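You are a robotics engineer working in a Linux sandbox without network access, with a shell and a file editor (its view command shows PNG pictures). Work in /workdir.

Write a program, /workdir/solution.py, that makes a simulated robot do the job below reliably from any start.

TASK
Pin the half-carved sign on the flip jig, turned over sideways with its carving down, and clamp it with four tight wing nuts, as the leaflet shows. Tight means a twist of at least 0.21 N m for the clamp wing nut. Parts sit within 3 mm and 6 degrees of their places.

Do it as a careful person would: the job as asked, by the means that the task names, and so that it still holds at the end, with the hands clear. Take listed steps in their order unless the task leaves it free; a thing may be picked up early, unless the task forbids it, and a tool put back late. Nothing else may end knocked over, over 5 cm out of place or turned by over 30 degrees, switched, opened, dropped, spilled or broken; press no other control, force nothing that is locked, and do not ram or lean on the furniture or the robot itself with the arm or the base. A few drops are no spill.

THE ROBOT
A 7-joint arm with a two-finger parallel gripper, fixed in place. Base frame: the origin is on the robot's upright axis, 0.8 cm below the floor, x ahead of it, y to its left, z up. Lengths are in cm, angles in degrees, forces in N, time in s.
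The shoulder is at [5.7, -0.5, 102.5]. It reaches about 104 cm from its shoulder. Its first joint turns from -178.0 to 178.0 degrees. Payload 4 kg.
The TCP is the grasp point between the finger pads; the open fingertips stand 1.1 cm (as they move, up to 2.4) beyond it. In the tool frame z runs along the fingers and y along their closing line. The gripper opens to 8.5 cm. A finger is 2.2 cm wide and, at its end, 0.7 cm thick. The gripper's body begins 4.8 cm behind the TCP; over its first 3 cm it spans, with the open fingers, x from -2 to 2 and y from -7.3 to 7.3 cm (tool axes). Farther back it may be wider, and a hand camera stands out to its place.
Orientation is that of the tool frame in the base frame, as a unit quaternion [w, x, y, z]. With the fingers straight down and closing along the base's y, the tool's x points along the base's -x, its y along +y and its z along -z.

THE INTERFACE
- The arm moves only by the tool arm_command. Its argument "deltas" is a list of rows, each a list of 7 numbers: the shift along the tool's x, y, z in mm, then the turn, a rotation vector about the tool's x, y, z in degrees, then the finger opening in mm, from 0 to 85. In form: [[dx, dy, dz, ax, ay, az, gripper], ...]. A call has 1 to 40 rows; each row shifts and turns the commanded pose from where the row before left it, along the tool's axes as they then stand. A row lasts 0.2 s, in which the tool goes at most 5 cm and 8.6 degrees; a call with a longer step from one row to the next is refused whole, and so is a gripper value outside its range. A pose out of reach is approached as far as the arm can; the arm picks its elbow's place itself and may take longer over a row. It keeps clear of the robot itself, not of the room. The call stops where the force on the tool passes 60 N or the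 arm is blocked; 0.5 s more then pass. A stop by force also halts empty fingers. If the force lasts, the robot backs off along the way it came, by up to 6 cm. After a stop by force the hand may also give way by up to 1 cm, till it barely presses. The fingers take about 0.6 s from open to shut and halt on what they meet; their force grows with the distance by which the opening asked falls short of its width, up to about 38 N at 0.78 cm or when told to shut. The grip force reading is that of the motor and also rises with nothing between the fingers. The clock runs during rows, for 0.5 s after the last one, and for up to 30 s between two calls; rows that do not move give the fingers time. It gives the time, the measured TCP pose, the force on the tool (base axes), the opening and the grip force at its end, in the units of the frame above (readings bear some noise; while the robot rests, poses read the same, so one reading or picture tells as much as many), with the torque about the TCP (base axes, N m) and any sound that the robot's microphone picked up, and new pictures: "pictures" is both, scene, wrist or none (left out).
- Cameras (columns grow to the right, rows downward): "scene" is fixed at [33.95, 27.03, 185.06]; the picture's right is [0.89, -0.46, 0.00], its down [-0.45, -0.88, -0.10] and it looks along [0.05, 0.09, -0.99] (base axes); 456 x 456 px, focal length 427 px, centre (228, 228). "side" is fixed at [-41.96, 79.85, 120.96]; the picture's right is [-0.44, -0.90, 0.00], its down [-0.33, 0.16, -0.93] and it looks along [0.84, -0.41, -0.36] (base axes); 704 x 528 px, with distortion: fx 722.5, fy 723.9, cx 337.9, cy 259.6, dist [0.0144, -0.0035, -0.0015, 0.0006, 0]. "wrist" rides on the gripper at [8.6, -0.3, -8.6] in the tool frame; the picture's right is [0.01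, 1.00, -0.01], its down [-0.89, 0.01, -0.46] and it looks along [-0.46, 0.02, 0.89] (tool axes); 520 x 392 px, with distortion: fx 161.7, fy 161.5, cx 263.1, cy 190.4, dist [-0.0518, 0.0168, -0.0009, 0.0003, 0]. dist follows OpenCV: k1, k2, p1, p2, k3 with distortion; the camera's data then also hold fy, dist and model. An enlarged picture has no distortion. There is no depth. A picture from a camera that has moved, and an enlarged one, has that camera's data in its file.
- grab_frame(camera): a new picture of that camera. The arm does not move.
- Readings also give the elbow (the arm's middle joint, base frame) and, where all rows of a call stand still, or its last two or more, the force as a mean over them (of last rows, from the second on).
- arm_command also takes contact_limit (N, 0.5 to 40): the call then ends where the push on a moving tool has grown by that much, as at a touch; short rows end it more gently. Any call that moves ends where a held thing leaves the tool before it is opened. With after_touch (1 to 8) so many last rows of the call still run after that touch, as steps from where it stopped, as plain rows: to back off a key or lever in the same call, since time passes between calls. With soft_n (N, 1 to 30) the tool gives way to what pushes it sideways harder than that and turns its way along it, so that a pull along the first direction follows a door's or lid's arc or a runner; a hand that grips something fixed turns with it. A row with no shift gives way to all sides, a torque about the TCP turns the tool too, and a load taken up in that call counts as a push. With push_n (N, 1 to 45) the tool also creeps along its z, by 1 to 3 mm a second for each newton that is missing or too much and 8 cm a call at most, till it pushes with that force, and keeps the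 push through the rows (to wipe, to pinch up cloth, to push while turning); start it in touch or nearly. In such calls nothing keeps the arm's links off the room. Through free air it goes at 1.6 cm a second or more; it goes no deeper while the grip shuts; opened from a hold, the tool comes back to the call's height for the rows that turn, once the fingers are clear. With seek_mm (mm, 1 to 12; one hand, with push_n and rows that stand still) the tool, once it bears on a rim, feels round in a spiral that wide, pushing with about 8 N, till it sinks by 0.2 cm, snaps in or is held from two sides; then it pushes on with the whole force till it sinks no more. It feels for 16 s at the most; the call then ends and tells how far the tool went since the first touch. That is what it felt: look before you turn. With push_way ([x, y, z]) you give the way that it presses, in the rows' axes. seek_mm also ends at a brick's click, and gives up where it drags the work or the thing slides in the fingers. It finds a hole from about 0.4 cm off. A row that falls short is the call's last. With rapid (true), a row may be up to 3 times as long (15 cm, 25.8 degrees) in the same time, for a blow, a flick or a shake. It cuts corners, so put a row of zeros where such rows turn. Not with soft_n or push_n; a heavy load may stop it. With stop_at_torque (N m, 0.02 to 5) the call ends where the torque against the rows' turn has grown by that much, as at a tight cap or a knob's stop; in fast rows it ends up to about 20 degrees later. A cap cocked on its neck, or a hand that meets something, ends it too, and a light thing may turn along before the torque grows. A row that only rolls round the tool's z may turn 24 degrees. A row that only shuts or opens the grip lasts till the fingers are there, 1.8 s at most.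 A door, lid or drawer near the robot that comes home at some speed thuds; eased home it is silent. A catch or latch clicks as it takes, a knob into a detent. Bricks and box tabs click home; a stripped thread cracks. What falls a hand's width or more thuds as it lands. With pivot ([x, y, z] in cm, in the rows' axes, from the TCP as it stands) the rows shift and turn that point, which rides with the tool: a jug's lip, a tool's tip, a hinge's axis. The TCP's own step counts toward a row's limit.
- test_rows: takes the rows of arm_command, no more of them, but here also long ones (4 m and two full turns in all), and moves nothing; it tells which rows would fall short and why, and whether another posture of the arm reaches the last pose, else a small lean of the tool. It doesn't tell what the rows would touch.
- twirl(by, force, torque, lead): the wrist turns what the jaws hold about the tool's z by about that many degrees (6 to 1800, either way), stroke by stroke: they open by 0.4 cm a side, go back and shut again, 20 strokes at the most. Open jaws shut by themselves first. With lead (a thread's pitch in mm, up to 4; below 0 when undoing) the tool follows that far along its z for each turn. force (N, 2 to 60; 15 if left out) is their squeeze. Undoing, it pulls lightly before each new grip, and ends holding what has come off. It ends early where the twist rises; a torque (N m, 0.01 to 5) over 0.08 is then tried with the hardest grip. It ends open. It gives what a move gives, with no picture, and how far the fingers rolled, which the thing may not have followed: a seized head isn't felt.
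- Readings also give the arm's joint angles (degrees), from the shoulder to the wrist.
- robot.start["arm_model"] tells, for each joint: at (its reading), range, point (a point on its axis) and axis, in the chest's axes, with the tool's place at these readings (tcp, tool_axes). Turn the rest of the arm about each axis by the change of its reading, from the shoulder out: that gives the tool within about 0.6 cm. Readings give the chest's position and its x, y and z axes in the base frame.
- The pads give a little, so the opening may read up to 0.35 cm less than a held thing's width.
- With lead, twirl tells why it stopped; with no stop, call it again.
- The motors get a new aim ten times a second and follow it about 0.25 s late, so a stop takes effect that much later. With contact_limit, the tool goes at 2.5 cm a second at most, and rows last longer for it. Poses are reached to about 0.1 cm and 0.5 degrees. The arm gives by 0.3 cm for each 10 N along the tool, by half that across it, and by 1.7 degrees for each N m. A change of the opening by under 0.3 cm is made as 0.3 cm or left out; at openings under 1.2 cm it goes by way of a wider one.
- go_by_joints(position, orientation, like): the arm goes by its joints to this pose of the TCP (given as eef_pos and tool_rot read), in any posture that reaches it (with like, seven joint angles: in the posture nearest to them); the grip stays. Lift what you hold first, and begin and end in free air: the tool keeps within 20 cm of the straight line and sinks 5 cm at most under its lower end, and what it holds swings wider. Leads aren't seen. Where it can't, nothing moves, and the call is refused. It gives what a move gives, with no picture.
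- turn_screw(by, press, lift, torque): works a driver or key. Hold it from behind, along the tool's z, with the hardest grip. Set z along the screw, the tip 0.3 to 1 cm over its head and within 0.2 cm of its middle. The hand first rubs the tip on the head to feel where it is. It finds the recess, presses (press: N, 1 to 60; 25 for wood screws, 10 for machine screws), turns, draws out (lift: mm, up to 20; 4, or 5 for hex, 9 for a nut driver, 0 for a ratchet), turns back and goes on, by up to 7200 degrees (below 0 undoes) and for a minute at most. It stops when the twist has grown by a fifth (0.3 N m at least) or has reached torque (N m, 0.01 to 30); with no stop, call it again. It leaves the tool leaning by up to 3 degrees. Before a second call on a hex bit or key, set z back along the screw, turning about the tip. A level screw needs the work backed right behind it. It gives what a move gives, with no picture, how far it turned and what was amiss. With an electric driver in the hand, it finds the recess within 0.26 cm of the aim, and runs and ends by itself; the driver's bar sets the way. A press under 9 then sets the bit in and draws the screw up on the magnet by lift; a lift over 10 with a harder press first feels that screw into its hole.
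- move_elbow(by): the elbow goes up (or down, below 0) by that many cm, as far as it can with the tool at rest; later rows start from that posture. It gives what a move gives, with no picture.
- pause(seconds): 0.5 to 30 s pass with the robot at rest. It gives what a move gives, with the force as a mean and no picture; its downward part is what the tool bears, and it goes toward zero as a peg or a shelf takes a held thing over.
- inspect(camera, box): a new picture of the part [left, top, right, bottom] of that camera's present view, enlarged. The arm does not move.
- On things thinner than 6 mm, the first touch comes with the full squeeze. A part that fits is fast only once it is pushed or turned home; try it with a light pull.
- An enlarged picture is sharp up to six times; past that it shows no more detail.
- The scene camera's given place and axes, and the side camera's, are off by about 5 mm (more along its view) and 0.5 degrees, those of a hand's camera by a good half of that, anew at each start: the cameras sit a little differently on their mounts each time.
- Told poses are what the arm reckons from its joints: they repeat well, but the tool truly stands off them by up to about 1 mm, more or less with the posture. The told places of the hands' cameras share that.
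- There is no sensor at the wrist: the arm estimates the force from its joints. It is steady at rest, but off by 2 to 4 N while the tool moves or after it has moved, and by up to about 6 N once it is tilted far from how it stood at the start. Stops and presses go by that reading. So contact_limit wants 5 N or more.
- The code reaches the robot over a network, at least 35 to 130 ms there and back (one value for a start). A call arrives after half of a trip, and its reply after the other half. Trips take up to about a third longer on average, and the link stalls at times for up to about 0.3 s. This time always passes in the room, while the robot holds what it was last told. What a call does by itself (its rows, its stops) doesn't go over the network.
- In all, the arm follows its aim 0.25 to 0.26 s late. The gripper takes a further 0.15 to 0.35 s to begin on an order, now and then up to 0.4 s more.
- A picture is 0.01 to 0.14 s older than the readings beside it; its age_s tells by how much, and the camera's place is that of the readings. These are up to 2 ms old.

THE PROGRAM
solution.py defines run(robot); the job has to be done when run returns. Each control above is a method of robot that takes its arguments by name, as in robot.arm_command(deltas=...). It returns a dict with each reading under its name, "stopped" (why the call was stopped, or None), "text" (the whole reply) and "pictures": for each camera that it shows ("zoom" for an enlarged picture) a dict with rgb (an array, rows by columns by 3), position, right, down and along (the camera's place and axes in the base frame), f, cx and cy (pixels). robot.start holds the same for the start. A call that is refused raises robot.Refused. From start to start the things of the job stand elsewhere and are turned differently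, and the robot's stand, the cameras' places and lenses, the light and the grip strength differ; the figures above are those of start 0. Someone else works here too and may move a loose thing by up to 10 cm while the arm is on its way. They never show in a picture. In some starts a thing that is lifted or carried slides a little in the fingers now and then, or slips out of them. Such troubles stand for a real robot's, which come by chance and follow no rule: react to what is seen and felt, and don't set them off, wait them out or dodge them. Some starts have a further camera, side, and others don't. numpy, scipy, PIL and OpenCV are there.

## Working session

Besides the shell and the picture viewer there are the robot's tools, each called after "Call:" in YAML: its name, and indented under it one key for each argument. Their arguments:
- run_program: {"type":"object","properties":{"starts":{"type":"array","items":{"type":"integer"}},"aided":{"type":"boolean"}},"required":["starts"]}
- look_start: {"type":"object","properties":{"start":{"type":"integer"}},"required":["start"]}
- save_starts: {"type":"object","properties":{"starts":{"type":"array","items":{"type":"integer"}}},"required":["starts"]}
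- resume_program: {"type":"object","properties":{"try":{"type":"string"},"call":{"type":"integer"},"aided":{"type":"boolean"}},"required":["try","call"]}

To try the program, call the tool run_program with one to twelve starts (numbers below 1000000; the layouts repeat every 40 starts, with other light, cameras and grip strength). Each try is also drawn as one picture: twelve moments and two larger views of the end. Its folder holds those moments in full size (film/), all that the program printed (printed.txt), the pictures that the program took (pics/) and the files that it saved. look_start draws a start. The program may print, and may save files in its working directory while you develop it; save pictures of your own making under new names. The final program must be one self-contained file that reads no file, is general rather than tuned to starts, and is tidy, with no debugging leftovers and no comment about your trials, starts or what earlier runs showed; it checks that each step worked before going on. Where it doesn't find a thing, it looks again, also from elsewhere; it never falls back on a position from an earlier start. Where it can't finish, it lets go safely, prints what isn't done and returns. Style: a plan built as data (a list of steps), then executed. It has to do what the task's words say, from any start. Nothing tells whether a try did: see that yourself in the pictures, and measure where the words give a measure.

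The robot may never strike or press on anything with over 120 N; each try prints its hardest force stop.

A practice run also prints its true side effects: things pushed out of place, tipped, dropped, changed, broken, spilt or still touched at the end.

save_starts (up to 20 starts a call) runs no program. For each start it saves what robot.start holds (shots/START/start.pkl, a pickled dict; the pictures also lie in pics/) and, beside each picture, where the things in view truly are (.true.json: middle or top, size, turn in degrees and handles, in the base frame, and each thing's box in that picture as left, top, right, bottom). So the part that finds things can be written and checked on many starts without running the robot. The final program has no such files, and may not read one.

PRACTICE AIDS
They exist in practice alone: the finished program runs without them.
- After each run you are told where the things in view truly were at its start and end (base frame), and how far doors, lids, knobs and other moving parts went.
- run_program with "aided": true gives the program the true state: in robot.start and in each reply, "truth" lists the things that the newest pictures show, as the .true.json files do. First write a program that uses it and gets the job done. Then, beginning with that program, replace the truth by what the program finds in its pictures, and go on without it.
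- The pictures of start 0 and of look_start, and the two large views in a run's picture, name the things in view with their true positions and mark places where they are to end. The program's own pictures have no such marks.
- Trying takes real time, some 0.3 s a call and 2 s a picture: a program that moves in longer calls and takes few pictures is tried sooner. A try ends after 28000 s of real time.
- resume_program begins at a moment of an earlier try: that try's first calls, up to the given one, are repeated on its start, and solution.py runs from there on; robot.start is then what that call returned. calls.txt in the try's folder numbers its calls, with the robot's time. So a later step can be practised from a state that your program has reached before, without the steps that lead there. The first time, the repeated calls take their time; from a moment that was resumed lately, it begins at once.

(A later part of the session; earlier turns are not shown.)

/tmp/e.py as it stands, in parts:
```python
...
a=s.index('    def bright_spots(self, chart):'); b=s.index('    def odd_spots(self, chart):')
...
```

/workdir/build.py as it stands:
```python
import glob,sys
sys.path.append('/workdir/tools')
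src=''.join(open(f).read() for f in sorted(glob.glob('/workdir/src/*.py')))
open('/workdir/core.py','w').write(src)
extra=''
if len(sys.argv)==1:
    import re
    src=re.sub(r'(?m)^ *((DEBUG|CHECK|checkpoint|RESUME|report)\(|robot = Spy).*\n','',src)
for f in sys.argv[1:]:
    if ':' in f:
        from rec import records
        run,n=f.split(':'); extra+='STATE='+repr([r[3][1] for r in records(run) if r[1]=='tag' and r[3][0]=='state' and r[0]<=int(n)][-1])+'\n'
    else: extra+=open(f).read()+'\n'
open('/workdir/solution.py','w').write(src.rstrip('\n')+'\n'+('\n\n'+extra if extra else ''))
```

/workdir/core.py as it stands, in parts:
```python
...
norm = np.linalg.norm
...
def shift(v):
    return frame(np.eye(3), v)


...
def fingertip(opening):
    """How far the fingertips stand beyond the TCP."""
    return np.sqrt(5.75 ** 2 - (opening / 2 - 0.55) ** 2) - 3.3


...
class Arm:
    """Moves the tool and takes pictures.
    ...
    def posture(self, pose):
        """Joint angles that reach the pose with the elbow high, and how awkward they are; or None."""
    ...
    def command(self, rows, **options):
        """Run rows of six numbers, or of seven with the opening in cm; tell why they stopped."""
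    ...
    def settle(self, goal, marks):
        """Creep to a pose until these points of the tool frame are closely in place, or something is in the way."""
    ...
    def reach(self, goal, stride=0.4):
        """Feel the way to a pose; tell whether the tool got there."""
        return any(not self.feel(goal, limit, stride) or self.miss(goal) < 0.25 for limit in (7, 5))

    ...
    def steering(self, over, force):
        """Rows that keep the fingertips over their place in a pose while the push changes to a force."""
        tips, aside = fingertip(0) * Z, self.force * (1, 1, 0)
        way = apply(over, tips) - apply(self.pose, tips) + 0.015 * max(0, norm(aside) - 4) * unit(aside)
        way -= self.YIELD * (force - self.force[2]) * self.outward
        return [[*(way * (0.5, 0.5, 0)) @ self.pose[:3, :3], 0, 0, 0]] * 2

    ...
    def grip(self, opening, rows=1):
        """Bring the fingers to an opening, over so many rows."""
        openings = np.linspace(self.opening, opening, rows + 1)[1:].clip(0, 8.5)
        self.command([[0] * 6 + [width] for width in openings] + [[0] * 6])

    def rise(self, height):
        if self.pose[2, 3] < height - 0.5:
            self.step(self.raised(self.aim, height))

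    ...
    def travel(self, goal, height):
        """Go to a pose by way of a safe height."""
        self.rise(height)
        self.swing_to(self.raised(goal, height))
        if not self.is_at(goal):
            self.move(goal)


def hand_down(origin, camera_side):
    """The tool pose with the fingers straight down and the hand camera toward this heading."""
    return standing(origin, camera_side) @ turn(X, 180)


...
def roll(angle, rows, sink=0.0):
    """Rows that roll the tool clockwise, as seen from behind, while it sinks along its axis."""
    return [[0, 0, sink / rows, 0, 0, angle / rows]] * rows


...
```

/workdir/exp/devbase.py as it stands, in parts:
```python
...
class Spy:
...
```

Call:
run_program:
  starts: [1012,1013,1014,1015,1016,1017,1018,1019,1020,1021,1022,1023]

```text
start 1012: the program ran to its end; ended at 1342 s after 703 calls; force stops 0; side effects: none; picture: runs/050_start1012/film.png
truly, at the start (base frame, cm): flip jig middle [43.9, 33.7, 77.4], turned -37.0 degrees; half-carved sign middle [28.8, 55.5, 79.5], turned 54.0 degrees; dowel pin middle [47.7, 7.7, 75.6], turned -148.0 degrees; dowel pin middle [54.6, 1.4, 75.6], turned -166.0 degrees; toe clamp middle [58.7, 18.7, 75.8], turned -59.0 degrees; toe clamp middle [65.5, 14.9, 75.8], turned -52.0 degrees; toe clamp middle [74.1, 14.8, 75.8], turned 115.0 degrees; toe clamp middle [65.2, -0.2, 74.6], turned 37.0 degrees; clamp wing nut middle [49.5, 16.6, 75.5], turned 35.0 degrees; clamp wing nut middle [44.3, 9.8, 75.5], turned 163.0 degrees; clamp wing nut middle [60.3, 4.2, 75.5], turned -161.0 degrees; clamp wing nut middle [73.2, 7.8, 73.7], turned -65.0 degrees; clamp board middle [58.5, 12.5, 73.9], turned -43.0 degrees
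truly, at the end (base frame, cm): 
put on clamp 1: a part is no longer where it was measured
The sign is pinned and clamped.

start 1013: the program ran to its end; ended at 1361 s after 746 calls; force stops 0; side effects: none; picture: runs/050_start1013/film.png
truly, at the start (base frame, cm): flip jig middle [35.6, 36.2, 77.4], turned -44.0 degrees; half-carved sign middle [25.1, 58.6, 79.4], turned 12.0 degrees; dowel pin middle [43.7, 19.2, 75.7], turned -58.0 degrees; dowel pin middle [49.7, 12.4, 75.7], turned -10.0 degrees; toe clamp middle [53.0, 30.6, 75.9], turned -134.0 degrees; toe clamp middle [60.6, 23.4, 75.9], turned 34.0 degrees; toe clamp middle [75.0, 26.5, 74.1], turned 50.0 degrees; toe clamp middle [69.7, 15.1, 74.1], turned 82.0 degrees; clamp wing nut middle [43.4, 22.4, 75.5], turned -13.0 degrees; clamp wing nut middle [50.4, 27.2, 75.5], turned 102.0 degrees; clamp wing nut middle [55.5, 11.0, 75.5], turned -98.0 degrees; clamp wing nut middle [66.1, 26.5, 75.5], turned 72.0 degrees; batten board middle [25.5, 61.5, 76.0], turned -27.0 degrees; clamp board middle [54.6, 22.8, 74.0], turned -48.0 degrees
truly, at the end (base frame, cm): flip jig middle [35.6, 36.1, 77.4], turned -44.0 degrees; half-carved sign middle [35.6, 36.1, 79.4], turned 136.0 degrees; dowel pin middle [40.2, 40.9, 79.4], turned -41.0 degrees; dowel pin middle [31.0, 31.4, 79.4], turned 34.0 degrees; toe clamp middle [39.9, 46.1, 79.8], turned -44.0 degrees; toe clamp middle [25.9, 31.6, 79.8], turned 136.0 degrees; toe clamp middle [31.4, 26.3, 79.8], turned 135.0 degrees; toe clamp middle [45.4, 40.7, 79.8], turned -44.0 degrees; clamp wing nut middle [31.4, 26.2, 81.4], turned -17.0 degrees; clamp wing nut middle [39.9, 46.0, 81.4], turned 178.0 degrees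; clamp wing nut middle [45.4, 40.7, 81.4], turned -22.0 degrees; clamp wing nut middle [25.9, 31.5, 81.4], turned 176.0 degrees; clamp board middle [54.6, 22.8, 74.0], turned -48.0 degrees; batten board middle [25.5, 61.5, 76.0], turned -27.0 degrees
screw down nut 1: a clamp had shifted under its nut
The sign is pinned and clamped.

start 1014: the program ran to its end; ended at 1309 s after 672 calls; force stops 0; side effects: none; picture: runs/050_start1014/film.png
truly, at the start (base frame, cm): flip jig middle [51.3, 39.6, 79.1], turned -136.0 degrees; half-carved sign middle [28.3, 53.8, 80.7], turned 123.0 degrees; dowel pin middle [50.5, 11.9, 77.3], turned -63.0 degrees; dowel pin middle [56.1, 4.2, 77.3], turned -126.0 degrees; toe clamp middle [63.1, 21.7, 77.5], turned -118.0 degrees; toe clamp middle [78.0, 8.0, 75.7], turned -2.0 degrees; toe clamp middle [78.0, 23.6, 75.7], turned 11.0 degrees; toe clamp middle [63.9, 13.9, 77.5], turned -118.0 degrees; clamp wing nut middle [46.5, 13.4, 77.2], turned -109.0 degrees; clamp wing nut middle [53.6, 10.9, 77.2], turned -67.0 degrees; clamp wing nut middle [61.5, -3.6, 75.4], turned 130.0 degrees; clamp wing nut middle [66.2, 0.5, 75.4], turned -166.0 degrees; clamp board middle [62.3, 14.6, 75.6], turned -54.0 degrees
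truly, at the end (base frame, cm): flip jig middle [51.3, 39.6, 79.1], turned -136.0 degrees; half-carved sign middle [51.3, 39.6, 81.3], turned 44.0 degrees; dowel pin middle [56.1, 34.6, 81.3], turned -38.0 degrees; dowel pin middle [46.4, 44.6, 81.3], turned -80.0 degrees; toe clamp middle [46.8, 50.0, 81.6], turned 44.0 degrees; toe clamp middle [61.6, 34.8, 81.6], turned -136.0 degrees; toe clamp middle [41.0, 44.5, 81.6], turned 44.0 degrees; toe clamp middle [55.8, 29.2, 81.6], turned -136.0 degrees; clamp wing nut middle [61.5, 34.8, 83.4], turned -175.0 degrees; clamp wing nut middle [55.7, 29.2, 83.4], turned -173.0 degrees; clamp wing nut middle [41.0, 44.4, 83.4], turned 37.0 degrees; clamp wing nut middle [46.8, 50.0, 83.4], turned -146.0 degrees; batten board middle [27.7, 56.3, 77.4], turned -78.0 degrees; leaflet middle [72.9, 56.4, 88.0], turned -52.0 degrees; clamp board middle [62.3, 14.6, 75.6], turned -54.0 degrees
The sign is pinned and clamped.

start 1015: the program ran to its end; ended at 1363 s after 699 calls; force stops 0; side effects: none; picture: runs/050_start1015/film.png
truly, at the start (base frame, cm): flip jig middle [44.9, 44.7, 78.5], turned 143.0 degrees; half-carved sign middle [25.0, 57.8, 80.2], turned -42.0 degrees; dowel pin middle [52.1, 23.3, 76.8], turned 116.0 degrees; dowel pin middle [58.4, 17.0, 76.8], turned 80.0 degrees; toe clamp middle [58.9, 36.5, 77.0], turned -121.0 degrees; toe clamp middle [68.8, 12.4, 75.3], turned -62.0 degrees; toe clamp middle [66.7, 39.1, 77.0], turned -180.0 degrees; toe clamp middle [76.7, 19.0, 75.3], turned -4.0 degrees; clamp wing nut middle [63.3, 30.5, 76.7], turned -153.0 degrees; clamp wing nut middle [56.7, 30.3, 76.7], turned 124.0 degrees; clamp wing nut middle [63.0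, 20.0, 76.7], turned 146.0 degrees; clamp wing nut middle [69.0, 24.7, 76.7], turned -90.0 degrees; batten board middle [24.3, 60.2, 77.0], turned -50.0 degrees
truly, at the end (base frame, cm): flip jig middle [45.0, 44.7, 78.5], turned 143.0 degrees; half-carved sign middle [45.0, 44.8, 80.5], turned -37.0 degrees; dowel pin middle [49.0, 50.0, 80.5], turned 138.0 degrees; dowel pin middle [41.1, 39.5, 80.5], turned 118.0 degrees; toe clamp middle [54.0, 50.4, 80.9], turned -37.0 degrees; toe clamp middle [36.0, 39.0, 80.9], turned 142.0 degrees; toe clamp middle [42.0, 34.5, 80.9], turned 143.0 degrees; toe clamp middle [48.0, 54.9, 80.9], turned -37.0 degrees; clamp wing nut middle [48.0, 54.9, 82.5], turned -135.0 degrees; clamp wing nut middle [36.0, 39.1, 82.5], turned -134.0 degrees; clamp wing nut middle [54.0, 50.4, 82.5], turned -147.0 degrees; clamp wing nut middle [42.1, 34.5, 82.5], turned 42.0 degrees; batten board middle [24.3, 60.2, 77.0], turned -50.0 degrees; leaflet middle [78.8, 57.0, 87.6], turned -43.0 degrees; clamp board middle [62.6, 27.5, 75.2], turned -45.0 degrees
The sign is pinned and clamped.

start 1016: the program ran to its end; ended at 1280 s after 702 calls; force stops 0; side effects: none; picture: runs/050_start1016/film.png
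truly, at the start (base frame, cm): flip jig middle [39.3, 31.3, 77.6], turned 109.0 degrees; half-carved sign middle [19.9, 50.6, 80.0], turned -43.0 degrees; dowel pin middle [48.5, 9.3, 75.9], turned -58.0 degrees; dowel pin middle [53.5, 2.0, 75.9], turned 59.0 degrees; toe clamp middle [58.4, 18.5, 76.1], turned -165.0 degrees; toe clamp middle [65.1, 0.3, 74.4], turned 117.0 degrees; toe clamp middle [76.9, 8.6, 74.7], turned -145.0 degrees; toe clamp middle [57.0, 5.1, 76.1], turned 49.0 degrees; clamp wing nut middle [51.8, 11.7, 75.8], turned 8.0 degrees; clamp wing nut middle [48.4, 5.4, 75.8], turned 38.0 degrees; clamp wing nut middle [54.1, -6.0, 74.1], turned -42.0 degrees; clamp wing nut middle [72.1, 1.1, 74.1], turned 99.0 degrees
truly, at the end (base frame, cm): flip jig middle [39.4, 31.2, 77.6], turned 109.0 degrees; half-carved sign middle [39.4, 31.3, 79.6], turned -71.0 degrees; dowel pin middle [45.5, 33.4, 79.6], turned -30.0 degrees; dowel pin middle [33.3, 29.1, 79.6], turned 73.0 degrees; toe clamp middle [28.8, 31.5, 79.9], turned 110.0 degrees; toe clamp middle [47.4, 38.0, 79.9], turned -71.0 degrees; toe clamp middle [31.2, 24.5, 79.9], turned 109.0 degrees; toe clamp middle [49.9, 31.0, 79.9], turned -71.0 degrees; clamp wing nut middle [49.9, 31.0, 81.5], turned 102.0 degrees; clamp wing nut middle [28.9, 31.5, 81.5], turned -67.0 degrees; clamp wing nut middle [47.4, 38.0, 81.5], turned 115.0 degrees; clamp wing nut middle [31.3, 24.5, 81.5], turned -60.0 degrees; leaflet middle [76.9, 42.5, 86.7], turned -48.0 degrees; batten board middle [21.6, 50.3, 76.4], turned -49.0 degrees; clamp board middle [59.5, 11.5, 74.3], turned -55.0 degrees
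put on clamp 2: a part is not where it was seen
The sign is pinned and clamped.

start 1017: the program ran to its end; ended at 1351 s after 762 calls; force stops 0; side effects: none; picture: runs/050_start1017/film.png
truly, at the start (base frame, cm): flip jig middle [39.0, 32.7, 77.5], turned -56.0 degrees; half-carved sign middle [21.0, 52.9, 79.4], turned 108.0 degrees; dowel pin middle [45.8, 12.1, 75.9], turned 75.0 degrees; dowel pin middle [51.6, 5.7, 75.9], turned -145.0 degrees; toe clamp middle [54.7, 22.8, 76.0], turned -136.0 degrees; toe clamp middle [72.9, 11.9, 74.4], turned -90.0 degrees; toe clamp middle [76.0, 20.7, 74.4], turned -126.0 degrees; toe clamp middle [66.2, 7.9, 75.1], turned 25.0 degrees; clamp wing nut middle [47.8, 10.2, 75.7], turned 67.0 degrees; clamp wing nut middle [54.8, 14.0, 75.7], turned 89.0 degrees; clamp wing nut middle [61.4, 15.0, 75.7], turned -105.0 degrees; clamp wing nut middle [59.8, 2.6, 74.1], turned 41.0 degrees; batten board middle [22.2, 55.2, 76.1], turned -51.0 degrees; leaflet middle [61.7, 50.8, 86.7], turned -39.0 degrees
truly, at the end (base frame, cm): flip jig middle [38.9, 32.6, 77.5], turned -56.0 degrees; half-carved sign middle [38.9, 32.6, 79.4], turned 124.0 degrees; dowel pin middle [33.6, 29.1, 79.4], turned 103.0 degrees; dowel pin middle [44.1, 36.2, 79.4], turned -94.0 degrees; toe clamp middle [28.9, 30.2, 79.8], turned 124.0 degrees; toe clamp middle [48.8, 34.9, 79.8], turned -56.0 degrees; toe clamp middle [32.9, 24.3, 79.8], turned 124.0 degrees; toe clamp middle [44.8, 41.0, 79.8], turned -56.0 degrees; clamp wing nut middle [33.0, 24.3, 81.3], turned -168.0 degrees; clamp wing nut middle [28.9, 30.3, 81.3], turned -157.0 degrees; clamp wing nut middle [48.8, 35.0, 81.3], turned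 9.0 degrees; clamp wing nut middle [44.7, 41.0, 81.3], turned -156.0 degrees; clamp board middle [56.1, 15.7, 74.3], turned -48.0 degrees; batten board middle [22.2, 55.2, 76.1], turned -51.0 degrees; leaflet middle [61.7, 50.8, 86.7], turned -39.0 degrees
put in pin 2: the arm was stopped (stopped in row 1: the held thing left the tool; the commanded pose is now the measured one)
put on clamp 2: a part is no longer where it was measured
The sign is pinned and clamped.

start 1018: the program ran to its end; ended at 1295 s after 676 calls; force stops 0; side effects: none; picture: runs/050_start1018/film.png
truly, at the start (base frame, cm): flip jig middle [38.0, 41.4, 78.3], turned -43.0 degrees; half-carved sign middle [17.0, 67.1, 80.9], turned 90.0 degrees; dowel pin middle [48.0, 21.8, 76.7], turned -3.0 degrees; dowel pin middle [54.5, 15.9, 76.7], turned -138.0 degrees; toe clamp middle [52.8, 32.7, 76.8], turned 40.0 degrees; toe clamp middle [74.2, 24.2, 75.2], turned 161.0 degrees; toe clamp middle [63.1, 35.8, 76.8], turned 105.0 degrees; toe clamp middle [68.4, 29.0, 76.8], turned 7.0 degrees; clamp wing nut middle [46.3, 17.5, 74.9], turned -52.0 degrees; clamp wing nut middle [59.7, 26.8, 76.5], turned -149.0 degrees; clamp wing nut middle [55.6, 13.0, 76.5], turned -124.0 degrees; clamp wing nut middle [61.8, 19.7, 76.5], turned -42.0 degrees; clamp board middle [58.1, 26.4, 75.1], turned -42.0 degrees
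truly, at the end (base frame, cm): flip jig middle [38.1, 41.0, 78.3], turned -43.0 degrees; half-carved sign middle [38.0, 41.0, 80.3], turned 137.0 degrees; dowel pin middle [33.7, 36.3, 80.3], turned 13.0 degrees; dowel pin middle [42.4, 45.7, 80.3], turned -91.0 degrees; toe clamp middle [34.0, 31.2, 80.6], turned 138.0 degrees; toe clamp middle [28.7, 36.3, 80.6], turned 137.0 degrees; toe clamp middle [42.0, 50.6, 80.6], turned -43.0 degrees; toe clamp middle [47.4, 45.5, 80.6], turned -43.0 degrees; clamp wing nut middle [34.1, 31.3, 82.2], turned 70.0 degrees; clamp wing nut middle [42.0, 50.6, 82.2], turned 85.0 degrees; clamp wing nut middle [47.4, 45.5, 82.2], turned 71.0 degrees; clamp wing nut middle [28.7, 36.4, 82.2], turned 85.0 degrees; clamp board middle [58.5, 26.4, 75.1], turned -41.0 degrees; batten board middle [18.1, 66.4, 77.3], turned -80.0 degrees
The sign is pinned and clamped.

start 1019: the program ran to its end; ended at 1259 s after 664 calls; force stops 0; side effects: none; picture: runs/050_start1019/film.png
truly, at the start (base frame, cm): flip jig middle [28.9, 46.0, 77.9], turned 137.0 degrees; half-carved sign middle [4.8, 55.2, 80.4], turned 71.0 degrees; dowel pin middle [40.2, 25.8, 76.2], turned 17.0 degrees; dowel pin middle [48.0, 20.7, 76.2], turned 85.0 degrees; toe clamp middle [52.4, 39.5, 76.4], turned -18.0 degrees; toe clamp middle [56.6, 17.2, 74.6], turned -42.0 degrees; toe clamp middle [54.8, 49.8, 74.6], turned -128.0 degrees; toe clamp middle [52.0, 27.9, 76.4], turned 92.0 degrees; clamp wing nut middle [39.9, 22.6, 76.0], turned 84.0 degrees; clamp wing nut middle [35.4, 25.3, 76.0], turned -151.0 degrees; clamp wing nut middle [63.1, 27.5, 74.3], turned -122.0 degrees; clamp wing nut middle [60.3, 33.5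, 76.0], turned -127.0 degrees; batten board middle [5.6, 56.5, 76.7], turned -45.0 degrees
truly, at the end (base frame, cm): flip jig middle [29.0, 46.0, 77.9], turned 137.0 degrees; half-carved sign middle [29.0, 46.0, 80.0], turned -43.0 degrees; dowel pin middle [33.7, 51.0, 80.0], turned 22.0 degrees; dowel pin middle [24.3, 41.0, 80.0], turned 117.0 degrees; toe clamp middle [19.0, 41.1, 80.4], turned 137.0 degrees; toe clamp middle [24.8, 35.8, 80.4], turned 137.0 degrees; toe clamp middle [33.3, 56.2, 80.4], turned -43.0 degrees; toe clamp middle [39.0, 50.8, 80.4], turned -43.0 degrees; clamp wing nut middle [24.8, 35.8, 82.1], turned -177.0 degrees; clamp wing nut middle [33.2, 56.2, 82.1], turned -179.0 degrees; clamp wing nut middle [19.1, 41.1, 82.1], turned 15.0 degrees; clamp wing nut middle [39.0, 50.8, 82.1], turned 129.0 degrees; leaflet middle [46.4, 74.1, 86.9], turned -41.0 degrees; batten board middle [5.6, 56.5, 76.7], turned -45.0 degrees; clamp board middle [50.0, 32.3, 74.5], turned -33.0 degrees
The sign is pinned and clamped.

start 1020: the program ran to its end; ended at 1727 s after 878 calls; force stops 0; side effects: none; picture: runs/050_start1020/film.png
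truly, at the start (base frame, cm): flip jig middle [37.4, 40.7, 77.4], turned -20.0 degrees; half-carved sign middle [19.0, 50.5, 79.7], turned -101.0 degrees; dowel pin middle [51.3, 19.4, 75.8], turned 105.0 degrees; dowel pin middle [58.9, 14.6, 75.8], turned 134.0 degrees; toe clamp middle [60.7, 29.9, 75.9], turned -85.0 degrees; toe clamp middle [77.2, 28.3, 75.0], turned 57.0 degrees; toe clamp middle [66.4, 42.7, 74.7], turned 52.0 degrees; toe clamp middle [66.2, 10.8, 75.0], turned 58.0 degrees; clamp wing nut middle [48.1, 17.9, 75.6], turned -39.0 degrees; clamp wing nut middle [46.6, 26.8, 73.9], turned -168.0 degrees; clamp wing nut middle [63.2, 16.5, 75.6], turned 55.0 degrees; clamp wing nut middle [71.3, 18.4, 73.9], turned -3.0 degrees; clamp board middle [60.7, 25.9, 74.1], turned -32.0 degrees
truly, at the end (base frame, cm): flip jig middle [37.6, 40.6, 77.4], turned -21.0 degrees; half-carved sign middle [37.6, 40.6, 79.5], turned 159.0 degrees; dowel pin middle [40.0, 46.7, 79.5], turned 133.0 degrees; dowel pin middle [35.3, 34.4, 79.5], turned 142.0 degrees; toe clamp middle [44.8, 48.6, 79.8], turned -21.0 degrees; toe clamp middle [37.7, 51.2, 79.8], turned -22.0 degrees; toe clamp middle [37.6, 29.8, 79.8], turned 159.0 degrees; toe clamp middle [30.5, 32.6, 79.8], turned 159.0 degrees; clamp wing nut middle [37.6, 29.9, 81.4], turned -30.0 degrees; clamp wing nut middle [37.7, 51.2, 81.4], turned -25.0 degrees; clamp wing nut middle [44.8, 48.5, 81.4], turned 167.0 degrees; clamp wing nut middle [30.5, 32.6, 81.4], turned -25.0 degrees; clamp board middle [60.7, 25.9, 74.1], turned -32.0 degrees; batten board middle [17.5, 52.9, 76.2], turned -16.0 degrees; leaflet middle [61.3, 64.4, 86.5], turned -44.0 degrees
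screw down nut 4: a clamp had shifted under its nut
The sign is pinned and clamped.

start 1021: the program ran to its end; ended at 1537 s after 854 calls; force stops 0; side effects: none; picture: runs/050_start1021/film.png
truly, at the start (base frame, cm): flip jig middle [56.7, 34.8, 78.0], turned -66.0 degrees; half-carved sign middle [47.6, 52.6, 80.1], turned 81.0 degrees; dowel pin middle [57.9, 12.3, 76.4], turned -156.0 degrees; dowel pin middle [61.2, 4.1, 76.4], turned 156.0 degrees; toe clamp middle [67.8, 19.2, 76.6], turned -40.0 degrees; toe clamp middle [71.5, -4.2, 74.9], turned 53.0 degrees; toe clamp middle [89.2, 12.3, 74.9], turned -144.0 degrees; toe clamp middle [81.1, 1.1, 74.9], turned -168.0 degrees; clamp wing nut middle [51.3, 12.6, 74.6], turned -104.0 degrees; clamp wing nut middle [62.2, 9.6, 76.2], turned -41.0 degrees; clamp wing nut middle [58.8, 3.8, 76.2], turned -170.0 degrees; clamp wing nut middle [72.2, 10.2, 76.2], turned -176.0 degrees
truly, at the end (base frame, cm): flip jig middle [56.5, 34.7, 78.0], turned -65.0 degrees; half-carved sign middle [56.5, 34.7, 80.0], turned 115.0 degrees; dowel pin middle [62.4, 37.4, 80.0], turned -163.0 degrees; dowel pin middle [50.6, 32.0, 80.0], turned -173.0 degrees; toe clamp middle [45.9, 33.9, 80.4], turned 114.0 degrees; toe clamp middle [67.0, 35.4, 80.4], turned -65.0 degrees; toe clamp middle [49.1, 27.2, 80.4], turned 114.0 degrees; toe clamp middle [64.0, 42.2, 80.4], turned -65.0 degrees; clamp wing nut middle [49.1, 27.2, 82.0], turned 70.0 degrees; clamp wing nut middle [67.0, 35.4, 82.0], turned 70.0 degrees; clamp wing nut middle [63.9, 42.2, 82.0], turned 72.0 degrees; clamp wing nut middle [46.0, 34.0, 82.0], turned -107.0 degrees; clamp board middle [69.2, 11.8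, 74.8], turned -68.0 degrees; batten board middle [47.5, 54.3, 76.7], turned -58.0 degrees; leaflet middle [79.8, 48.8, 87.2], turned -61.0 degrees
put in pin 1: the hand doesn't hold the part
put in pin 1: a part is no longer where it was measured
The sign is pinned and clamped.

start 1022: the program ran to its end; ended at 1900 s after 948 calls; force stops 0; side effects: none; picture: runs/050_start1022/film.png
truly, at the start (base frame, cm): flip jig middle [25.6, 44.5, 78.2], turned -24.0 degrees; half-carved sign middle [5.5, 65.3, 79.9], turned 166.0 degrees; dowel pin middle [38.6, 22.3, 76.4], turned 151.0 degrees; dowel pin middle [47.3, 18.6, 76.4], turned 97.0 degrees; toe clamp middle [40.8, 32.7, 76.6], turned 151.0 degrees; toe clamp middle [54.0, 35.9, 76.6], turned 37.0 degrees; toe clamp middle [62.5, 45.7, 74.8], turned -168.0 degrees; toe clamp middle [53.0, 18.4, 76.6], turned -69.0 degrees; clamp wing nut middle [45.5, 25.3, 76.2], turned -69.0 degrees; clamp wing nut middle [42.7, 40.3, 76.2], turned -112.0 degrees; clamp wing nut middle [60.1, 24.4, 74.5], turned 39.0 degrees; clamp wing nut middle [64.4, 29.5, 74.5], turned -66.0 degrees; clamp board middle [47.2, 30.5, 74.7], turned -23.0 degrees
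truly, at the end (base frame, cm): flip jig middle [25.7, 44.4, 78.2], turned -24.0 degrees; half-carved sign middle [25.7, 44.4, 80.3], turned 156.0 degrees; dowel pin middle [28.4, 50.8, 80.3], turned -172.0 degrees; dowel pin middle [22.9, 38.1, 80.3], turned 143.0 degrees; toe clamp middle [26.3, 55.6, 80.7], turned -24.0 degrees; toe clamp middle [17.8, 36.4, 80.7], turned 156.0 degrees; toe clamp middle [25.1, 33.2, 80.7], turned 156.0 degrees; toe clamp middle [33.5, 52.5, 80.7], turned -24.0 degrees; clamp wing nut middle [17.9, 36.4, 82.3], turned 62.0 degrees; clamp wing nut middle [26.2, 55.6, 82.3], turned 59.0 degrees; clamp wing nut middle [25.1, 33.3, 82.3], turned -134.0 degrees; clamp wing nut middle [33.5, 52.4, 82.3], turned 59.0 degrees; clamp board middle [47.2, 30.5, 74.7], turned -23.0 degrees; batten board middle [8.1, 64.9, 76.5], turned -23.0 degrees; leaflet middle [41.9, 73.7, 87.1], turned -41.0 degrees
The sign is pinned and clamped.

start 1023: the program ran to its end; ended at 1379 s after 745 calls; force stops 0; side effects: none; picture: runs/050_start1023/film.png
truly, at the start (base frame, cm): flip jig middle [36.5, 48.0, 77.8], turned -35.0 degrees; half-carved sign middle [20.8, 69.4, 79.9], turned 6.0 degrees; dowel pin middle [44.1, 20.4, 76.2], turned -148.0 degrees; dowel pin middle [51.2, 15.2, 76.2], turned -76.0 degrees; toe clamp middle [39.2, 27.3, 74.7], turned -48.0 degrees; toe clamp middle [61.1, 11.7, 74.7], turned -22.0 degrees; toe clamp middle [69.1, 33.8, 74.7], turned 38.0 degrees; toe clamp middle [68.3, 20.7, 74.7], turned -92.0 degrees; clamp wing nut middle [43.8, 32.9, 74.4], turned 38.0 degrees; clamp wing nut middle [41.5, 23.4, 76.1], turned 39.0 degrees; clamp wing nut middle [57.6, 28.7, 76.1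], turned -30.0 degrees; clamp wing nut middle [53.4, 12.2, 76.1], turned -77.0 degrees; clamp board middle [53.7, 26.1, 74.6], turned -36.0 degrees
truly, at the end (base frame, cm): flip jig middle [36.6, 48.0, 77.8], turned -35.0 degrees; half-carved sign middle [36.5, 48.0, 79.8], turned 145.0 degrees; dowel pin middle [40.3, 53.3, 79.8], turned -118.0 degrees; dowel pin middle [32.8, 42.8, 79.8], turned -30.0 degrees; toe clamp middle [33.9, 37.9, 80.2], turned 144.0 degrees; toe clamp middle [45.2, 53.9, 80.2], turned -35.0 degrees; toe clamp middle [39.2, 58.2, 80.2], turned -35.0 degrees; toe clamp middle [27.9, 42.2, 80.2], turned 144.0 degrees; clamp wing nut middle [33.9, 37.9, 81.8], turned -77.0 degrees; clamp wing nut middle [39.2, 58.1, 81.8], turned 111.0 degrees; clamp wing nut middle [45.2, 53.8, 81.8], turned -73.0 degrees; clamp wing nut middle [27.9, 42.2, 81.8], turned -56.0 degrees; clamp board middle [53.7, 26.1, 74.6], turned -36.0 degrees; batten board middle [19.7, 69.6, 76.6], turned -36.0 degrees; leaflet middle [60.2, 68.2, 87.0], turned -30.0 degrees
The sign is pinned and clamped.
```

View /workdir/runs/050_start1012/film.png

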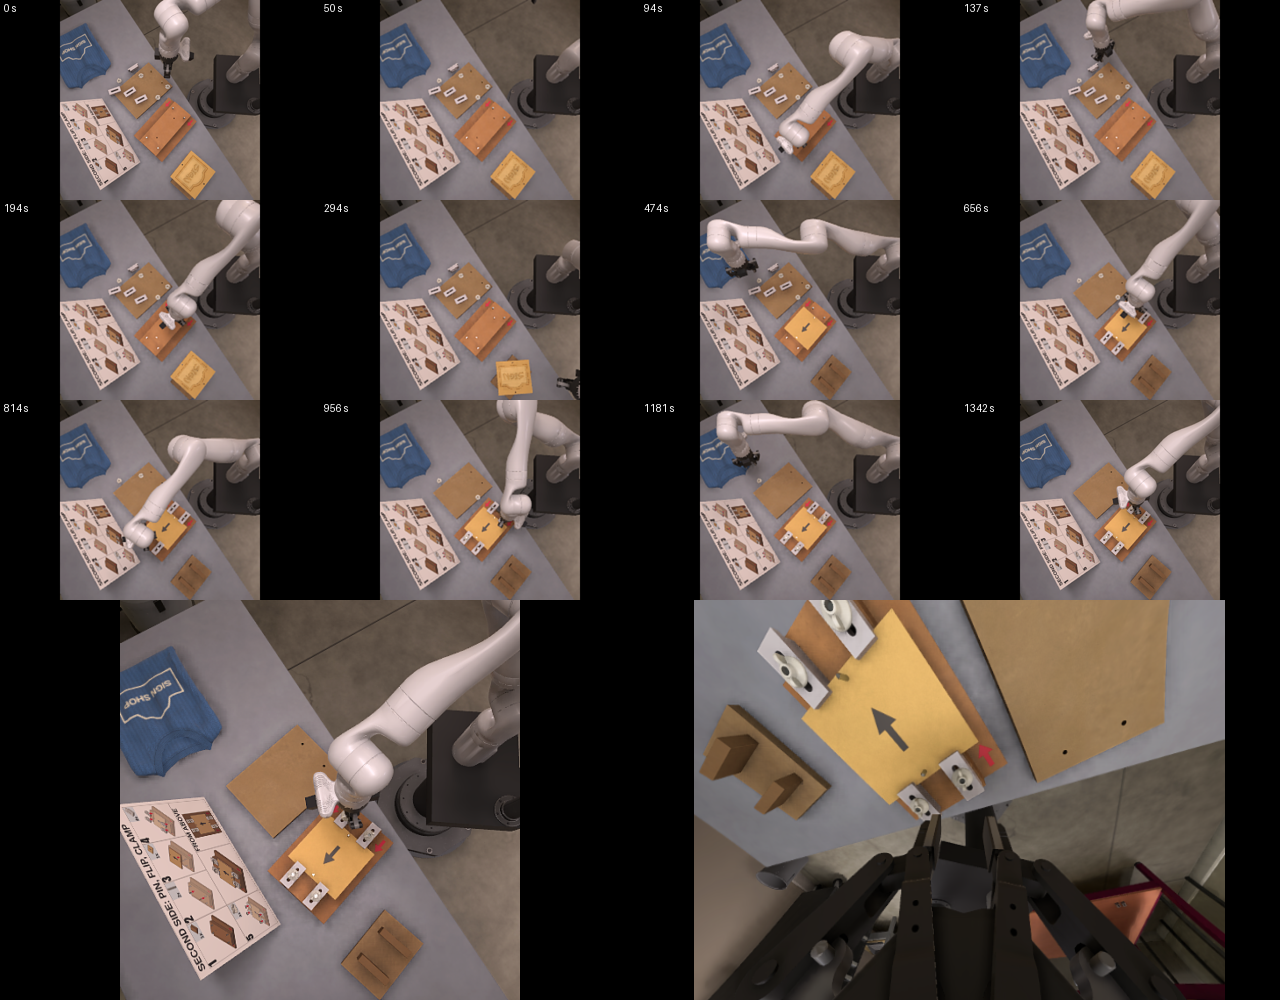

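```bash
cd /workdir && cut -c1-220 exp/devbase.py; ls exp; tail -1 runs/050_start1019/calls.txt; tail -1 runs/050_start1014/calls.txt; grep -n "^STUDS\|^PITCH\|^NUT_\|^CLAMP_H" solution.py
```

```text
import time, pickle, os, sys
SPY=[]
def DEBUG(*a): SPY[0].note("#",*[np.round(x,2) if isinstance(x,(list,float,np.ndarray)) else x for x in a])
np.set_printoptions(precision=3, suppress=True, linewidth=200)
class Spy:
    def __init__(s,robot):
        SPY.append(s); s.r=robot; s.start=robot.start; s.Refused=robot.Refused; s.n=0; s.t0=time.time(); s.truth=robot.start.get('truth'); s.log=open('log.txt','w'); s.last=robot.start
        s.start=dict(robot.start); s.start['pictures']=dict(s.start.get('pictures',{}))
        for c in ('scene','wrist'):
            if c not in s.start['pictures']: s.start['pictures'][c]=robot.grab_frame(camera=c)['pictures'][c]; s.n+=1
        s.rec=open('rec.pkl','wb'); s.save('start',{},s.start)
    def save(s,name,kw,r):
        if isinstance(r,dict):
            r=dict(r); r['pictures']={c:{**p,'rgb':cv2.imencode('.jpg',p['rgb'],[cv2.IMWRITE_JPEG_QUALITY,97,cv2.IMWRITE_JPEG_SAMPLING_FACTOR,cv2.IMWRITE_JPEG_SAMPLING_FACTOR_444])[1]} for c,p in r.get('pictures',{}).ite
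        pickle.dump((s.n,name,kw,r),s.rec); s.rec.flush()
    def note(s,*a):
        print(f'[{s.n}]',*a,file=s.log,flush=True)
    def tag(s,*a): s.save('tag',{},a)
    def __getattr__(s,name):
        def call(**kw):
            s.n+=1
            try: r=getattr(s.r,name)(**kw)
            except s.Refused as e:
                s.note('REFUSED',name,e); s.save(name,kw,str(e)); raise
            if r.get('truth'): s.truth=r['truth']
            s.save(name,kw,r)
            if 'eef_pos' in r:
                s.last=r
                o={k:v for k,v in kw.items() if k not in('deltas','position','orientation','like')}
                x={k:v for k,v in r.items() if k not in('text','truth','pictures','chest position','chest axes','elbow','tool_rot','stopped','clock','eef_pos','ft_force','ft_torque','width','finger_force','joint angles',
                s.note('   .',name[:3],len(kw.get('deltas',())),o or '',f"t={r['clock']}/{time.time()-s.t0:.0f}",r['eef_pos'],'F',r['ft_force'],'M',r['ft_torque'],'w',r['width'],'q',[round(q) for q in r['joint angles']],
            return r
        return call
    def alltruth(s):
        out=[]
        for c in s.start['pictures']:
            for th in s.grab_frame(camera=c)['truth']:
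                if not any(o['name']==th['name'] and o['centre']==th['centre'] for o in out): out.append(th)
        return out
NAMES={JIG:'flip jig',SIGN:'half-carved sign',BOARD:'clamp board',CLAMP:'toe clamp',NUT:'clamp wing nut',PIN:'dowel pin',LEAFLET:'leaflet'}
def versus(t,T):
    c=[x for x in T or () if x['name']==NAMES.get(t.shape,'batten board')]
    s=f"{NAMES.get(t.shape,'?').split()[-1]} sc={t.score:.2f} tilt={t.tilt:.1f}"
    if c:
        x=min(c,key=lambda x:norm(t.middle-x['centre'])); s+=f"/{x['tilt']} ERR {(t.middle-x['centre']).round(2)} {wrap(heading(t.pose[:3,0])-x['yaw']):.0f}"
    else: s+=f" m={t.middle.round(2)} yaw={heading(t.pose[:3,0]):.1f}"
    return s
SHAPES=dict(JIG=JIG,SIGN=SIGN,BOARD=BOARD,CLAMP=CLAMP,NUT=NUT,PIN=PIN,LEAFLET=LEAFLET)
def dump(x):
    if isinstance(x,Shape): return ('S',next((k for k,v in SHAPES.items() if v is x),None) or [s.tolist() for s in x.solids])
    if isinstance(x,Thing): return ('T',dump(x.shape),x.pose.tolist(),float(x.scale),float(x.score))
    if isinstance(x,np.ndarray): return ('A',x.tolist())
    if isinstance(x,dict): return ('D',[(dump(k),dump(v)) for k,v in x.items()])
    if isinstance(x,(list,tuple,set)): return (type(x).__name__,[dump(v) for v in x])
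    return ('V',x.item() if isinstance(x,np.generic) else x)
def load(x):
    k=x[0]
    if k=='S': return SHAPES[x[1]] if isinstance(x[1],str) else Shape(x[1],step=2.0)
    if k=='T': t=Thing(load(x[1]),np.array(x[2]),x[3]); t.score=x[4]; return t
    if k=='A': return np.array(x[1])
    if k=='D': return {load(a):load(b) for a,b in x[1]}
    if k=='V': return x[1]
    return dict(list=list,tuple=tuple,set=set)[k](load(v) for v in x[1])
def checkpoint(b,name=''):
    a=b.arm; SPY[0].tag('state',dump(({k:v for k,v in vars(b).items() if k not in('arm','first_view')},a.scene.fix,a.wrist.fix,a.asked_opening))); SPY[0].note('# STATE',name)
def restore(b,st):
    a=b.arm; d,a.scene.fix,a.wrist.fix,a.asked_opening=load(st); vars(b).update(d)
def CHECK(*things):
    for t in things: SPY[0].note('# CHECK',versus(t,SPY[0].truth))
def report(b,*shapes,camera='scene'):
    r=SPY[0]
    if r.truth is None: return
    T=r.grab_frame(camera=camera)['truth']; J=[t for t in T if t['name']=='flip jig']
    P=inv(standing([*J[0]['centre'][:2],J[0]['foot_top_z'][0]+JIG_HEIGHT*b.scale],heading(b.jig.pose[:3,0]))) if J else inv(b.jig.pose)
    for t in T:
        p=apply(P,t['centre'])/b.scale
        if t['name'] in [NAMES[s] for s in shapes] and (abs(p[0])<9 and abs(p[1])<14): r.note('# TRUE',t['name'].split()[-1],p.round(2) if t not in J else (t['centre']-b.jig.middle).round(2),round(wrap(t['yaw']-heading(b
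def RESUME(b,left):
    if 'STATE' in globals():
        restore(b,STATE); n=globals().get('SKIP') or 2+len(b.fitted); del left[:n]
    if 'HOOK' in globals(): HOOK(b,left)
collect.py
devbase.py
final_040.py
final_049.py
lib0.py
set.pkl
t_cap.py
t_clamp.py
t_drop.py
t_else.py
t_find.py
t_mast.py
t_nut.py
t_pin.py
t_push.py
t_redo.py
t_sign.py
t_small.py
t_spin.py
t_stand.py
t_survey.py
664 1259.1 s arm_command
672 1308.9 s arm_command
239:STUDS = [(3.8, 10.0), (-3.8, -10.0), (-3.8, 10.0), (3.8, -10.0)]
244:CLAMP_HALF_WIDTH, CLAMP_HALF_LENGTH, CLAMP_STEP, CLAMP_HEIGHT = 1.475, 3.29, 1.24, 1.95
245:NUT_WING, NUT_HEIGHT = 1.44, 1.28
246:PITCH = 0.125
```

```bash
cd /workdir && cat > exp/t_twist.py <<'E'
def run(robot):
    r=Spy(robot); a=Arm(r)
    T=r.grab_frame(camera='wrist')['truth']+r.grab_frame(camera='scene')['truth']
    nuts={tuple(t['centre']):t for t in T if t['name']=='clamp wing nut'}
    for c,t in nuts.items():
        foot=np.array([*c[:2],t['foot_top_z'][0]])
        def yaw():
            X=r.grab_frame(camera='wrist')['truth']
            n=min((x for x in X if x['name']=='clamp wing nut'),key=lambda x:norm(np.array(x['centre'])-c))
            return int(n['yaw'])
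        pose=min((hand_down(foot+(0.55+fingertip(1.4))*Z,t['yaw']-6+h) for h in (0,180)),key=lambda p:abs(a.posture(p)[0][6]) if a.posture(p) else 999)
        a.grip(4.2); a.travel(shift(3*Z)@pose,pose[2,3]+6); a.reach(pose); a.settle(pose,[fingertip(1.4)*Z])
        zero=np.mean([a.command(roll(0,1)) or a.torque[2] for _ in range(4)])
        a.grip(0); out=[]
        for k in range(12):
            a.command(a.steering(pose,12)+roll(2.5,1)+roll(0,2),push_n=12)
            out.append(f'{a.torque[2]-zero:.2f}/{yaw()}')
            if a.torque[2]-zero>0.6: break
        print(c,t['yaw'],t['foot_top_z'],f'zero {zero:.2f}',' '.join(out))
        a.command(roll(-6,1)+a.steering(pose,2),push_n=2); a.grip(4.2); a.rise(pose[2,3]+6)
E
python3 build.py exp/devbase.py exp/t_twist.py
```

```text
(no output)
```

Call:
resume_program:
  try: "050_start1019"
  call: 664
  aided: true

```text
start 1019: the program ran to its end; ended at 1343 s after 74 calls; force stops 0; side effects: none; picture: runs/051_start1019/film.png
truly, at the start (base frame, cm): flip jig middle [28.9, 46.0, 77.9], turned 137.0 degrees; half-carved sign middle [4.8, 55.2, 80.4], turned 71.0 degrees; dowel pin middle [40.2, 25.8, 76.2], turned 17.0 degrees; dowel pin middle [48.0, 20.7, 76.2], turned 85.0 degrees; toe clamp middle [52.4, 39.5, 76.4], turned -18.0 degrees; toe clamp middle [56.6, 17.2, 74.6], turned -42.0 degrees; toe clamp middle [54.8, 49.8, 74.6], turned -128.0 degrees; toe clamp middle [52.0, 27.9, 76.4], turned 92.0 degrees; clamp wing nut middle [39.9, 22.6, 76.0], turned 84.0 degrees; clamp wing nut middle [35.4, 25.3, 76.0], turned -151.0 degrees; clamp wing nut middle [63.1, 27.5, 74.3], turned -122.0 degrees; clamp wing nut middle [60.3, 33.5, 76.0], turned -127.0 degrees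; batten board middle [5.6, 56.5, 76.7], turned -45.0 degrees
truly, at the end (base frame, cm): flip jig middle [29.0, 46.0, 77.9], turned 137.0 degrees; half-carved sign middle [29.0, 46.0, 80.0], turned -43.0 degrees; dowel pin middle [33.7, 51.0, 80.0], turned 22.0 degrees; dowel pin middle [24.3, 41.0, 80.0], turned 117.0 degrees; toe clamp middle [19.0, 41.1, 80.4], turned 137.0 degrees; toe clamp middle [24.8, 35.8, 80.4], turned 137.0 degrees; toe clamp middle [33.3, 56.2, 80.4], turned -43.0 degrees; toe clamp middle [39.0, 50.8, 80.4], turned -43.0 degrees; clamp wing nut middle [24.8, 35.8, 82.1], turned 177.0 degrees; clamp wing nut middle [33.2, 56.2, 82.1], turned 180.0 degrees; clamp wing nut middle [19.1, 41.1, 82.1], turned 14.0 degrees; clamp wing nut middle [39.0, 50.8, 82.1], turned 128.0 degrees; leaflet middle [46.4, 74.1, 86.9], turned -41.0 degrees; clamp board middle [50.0, 32.3, 74.5], turned -33.0 degrees; batten board middle [5.6, 56.5, 76.7], turned -45.0 degrees
(24.8, 35.8, 82.1) -177.0 [81.4, 82.7] zero -0.01 0.49/-179 0.54/179 0.48/178 0.62/177
(33.2, 56.2, 82.1) -179.0 [81.4, 82.7] zero -0.21 0.68/180
(19.1, 41.1, 82.1) 15.0 [81.4, 82.7] zero -0.02 0.53/14 0.70/14
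(39.0, 50.8, 82.1) 129.0 [81.4, 82.7] zero -0.20 0.82/128
```

Call:
resume_program:
  try: "050_start1014"
  call: 672
  aided: true

```text
start 1014: the program ran to its end; ended at 1387 s after 73 calls; force stops 0; side effects: none; picture: runs/052_start1014/film.png
truly, at the start (base frame, cm): flip jig middle [51.3, 39.6, 79.1], turned -136.0 degrees; half-carved sign middle [28.3, 53.8, 80.7], turned 123.0 degrees; dowel pin middle [50.5, 11.9, 77.3], turned -63.0 degrees; dowel pin middle [56.1, 4.2, 77.3], turned -126.0 degrees; toe clamp middle [63.1, 21.7, 77.5], turned -118.0 degrees; toe clamp middle [78.0, 8.0, 75.7], turned -2.0 degrees; toe clamp middle [78.0, 23.6, 75.7], turned 11.0 degrees; toe clamp middle [63.9, 13.9, 77.5], turned -118.0 degrees; clamp wing nut middle [46.5, 13.4, 77.2], turned -109.0 degrees; clamp wing nut middle [53.6, 10.9, 77.2], turned -67.0 degrees; clamp wing nut middle [61.5, -3.6, 75.4], turned 130.0 degrees; clamp wing nut middle [66.2, 0.5, 75.4], turned -166.0 degrees; clamp board middle [62.3, 14.6, 75.6], turned -54.0 degrees
truly, at the end (base frame, cm): flip jig middle [51.3, 39.6, 79.1], turned -136.0 degrees; half-carved sign middle [51.3, 39.6, 81.3], turned 44.0 degrees; dowel pin middle [56.1, 34.6, 81.3], turned -38.0 degrees; dowel pin middle [46.4, 44.6, 81.3], turned -80.0 degrees; toe clamp middle [46.8, 50.0, 81.6], turned 44.0 degrees; toe clamp middle [61.6, 34.8, 81.6], turned -136.0 degrees; toe clamp middle [41.0, 44.5, 81.6], turned 44.0 degrees; toe clamp middle [55.8, 29.2, 81.6], turned -136.0 degrees; clamp wing nut middle [61.5, 34.8, 83.4], turned -177.0 degrees; clamp wing nut middle [55.7, 29.2, 83.4], turned -176.0 degrees; clamp wing nut middle [41.0, 44.4, 83.4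], turned 35.0 degrees; clamp wing nut middle [46.8, 50.0, 83.4], turned -147.0 degrees; batten board middle [27.7, 56.3, 77.4], turned -78.0 degrees; leaflet middle [72.9, 56.4, 88.0], turned -52.0 degrees; clamp board middle [62.3, 14.6, 75.6], turned -54.0 degrees
(61.5, 34.8, 83.4) -175.0 [82.7, 84.0] zero 0.17 0.41/-176 0.66/-177
(55.7, 29.2, 83.4) -173.0 [82.7, 84.0] zero 0.07 0.54/-174 0.64/-176
(41.0, 44.4, 83.4) 37.0 [82.7, 84.0] zero 0.08 0.70/35
(46.8, 50.0, 83.4) -146.0 [82.7, 84.0] zero 0.04 0.77/-147
```

```bash
cd /workdir && python3 build.py && md5sum solution.py exp/final_049.py
```

```text
593fc330ad83a406b134c32bf8fd38b9  solution.py
593fc330ad83a406b134c32bf8fd38b9  exp/final_049.py
```

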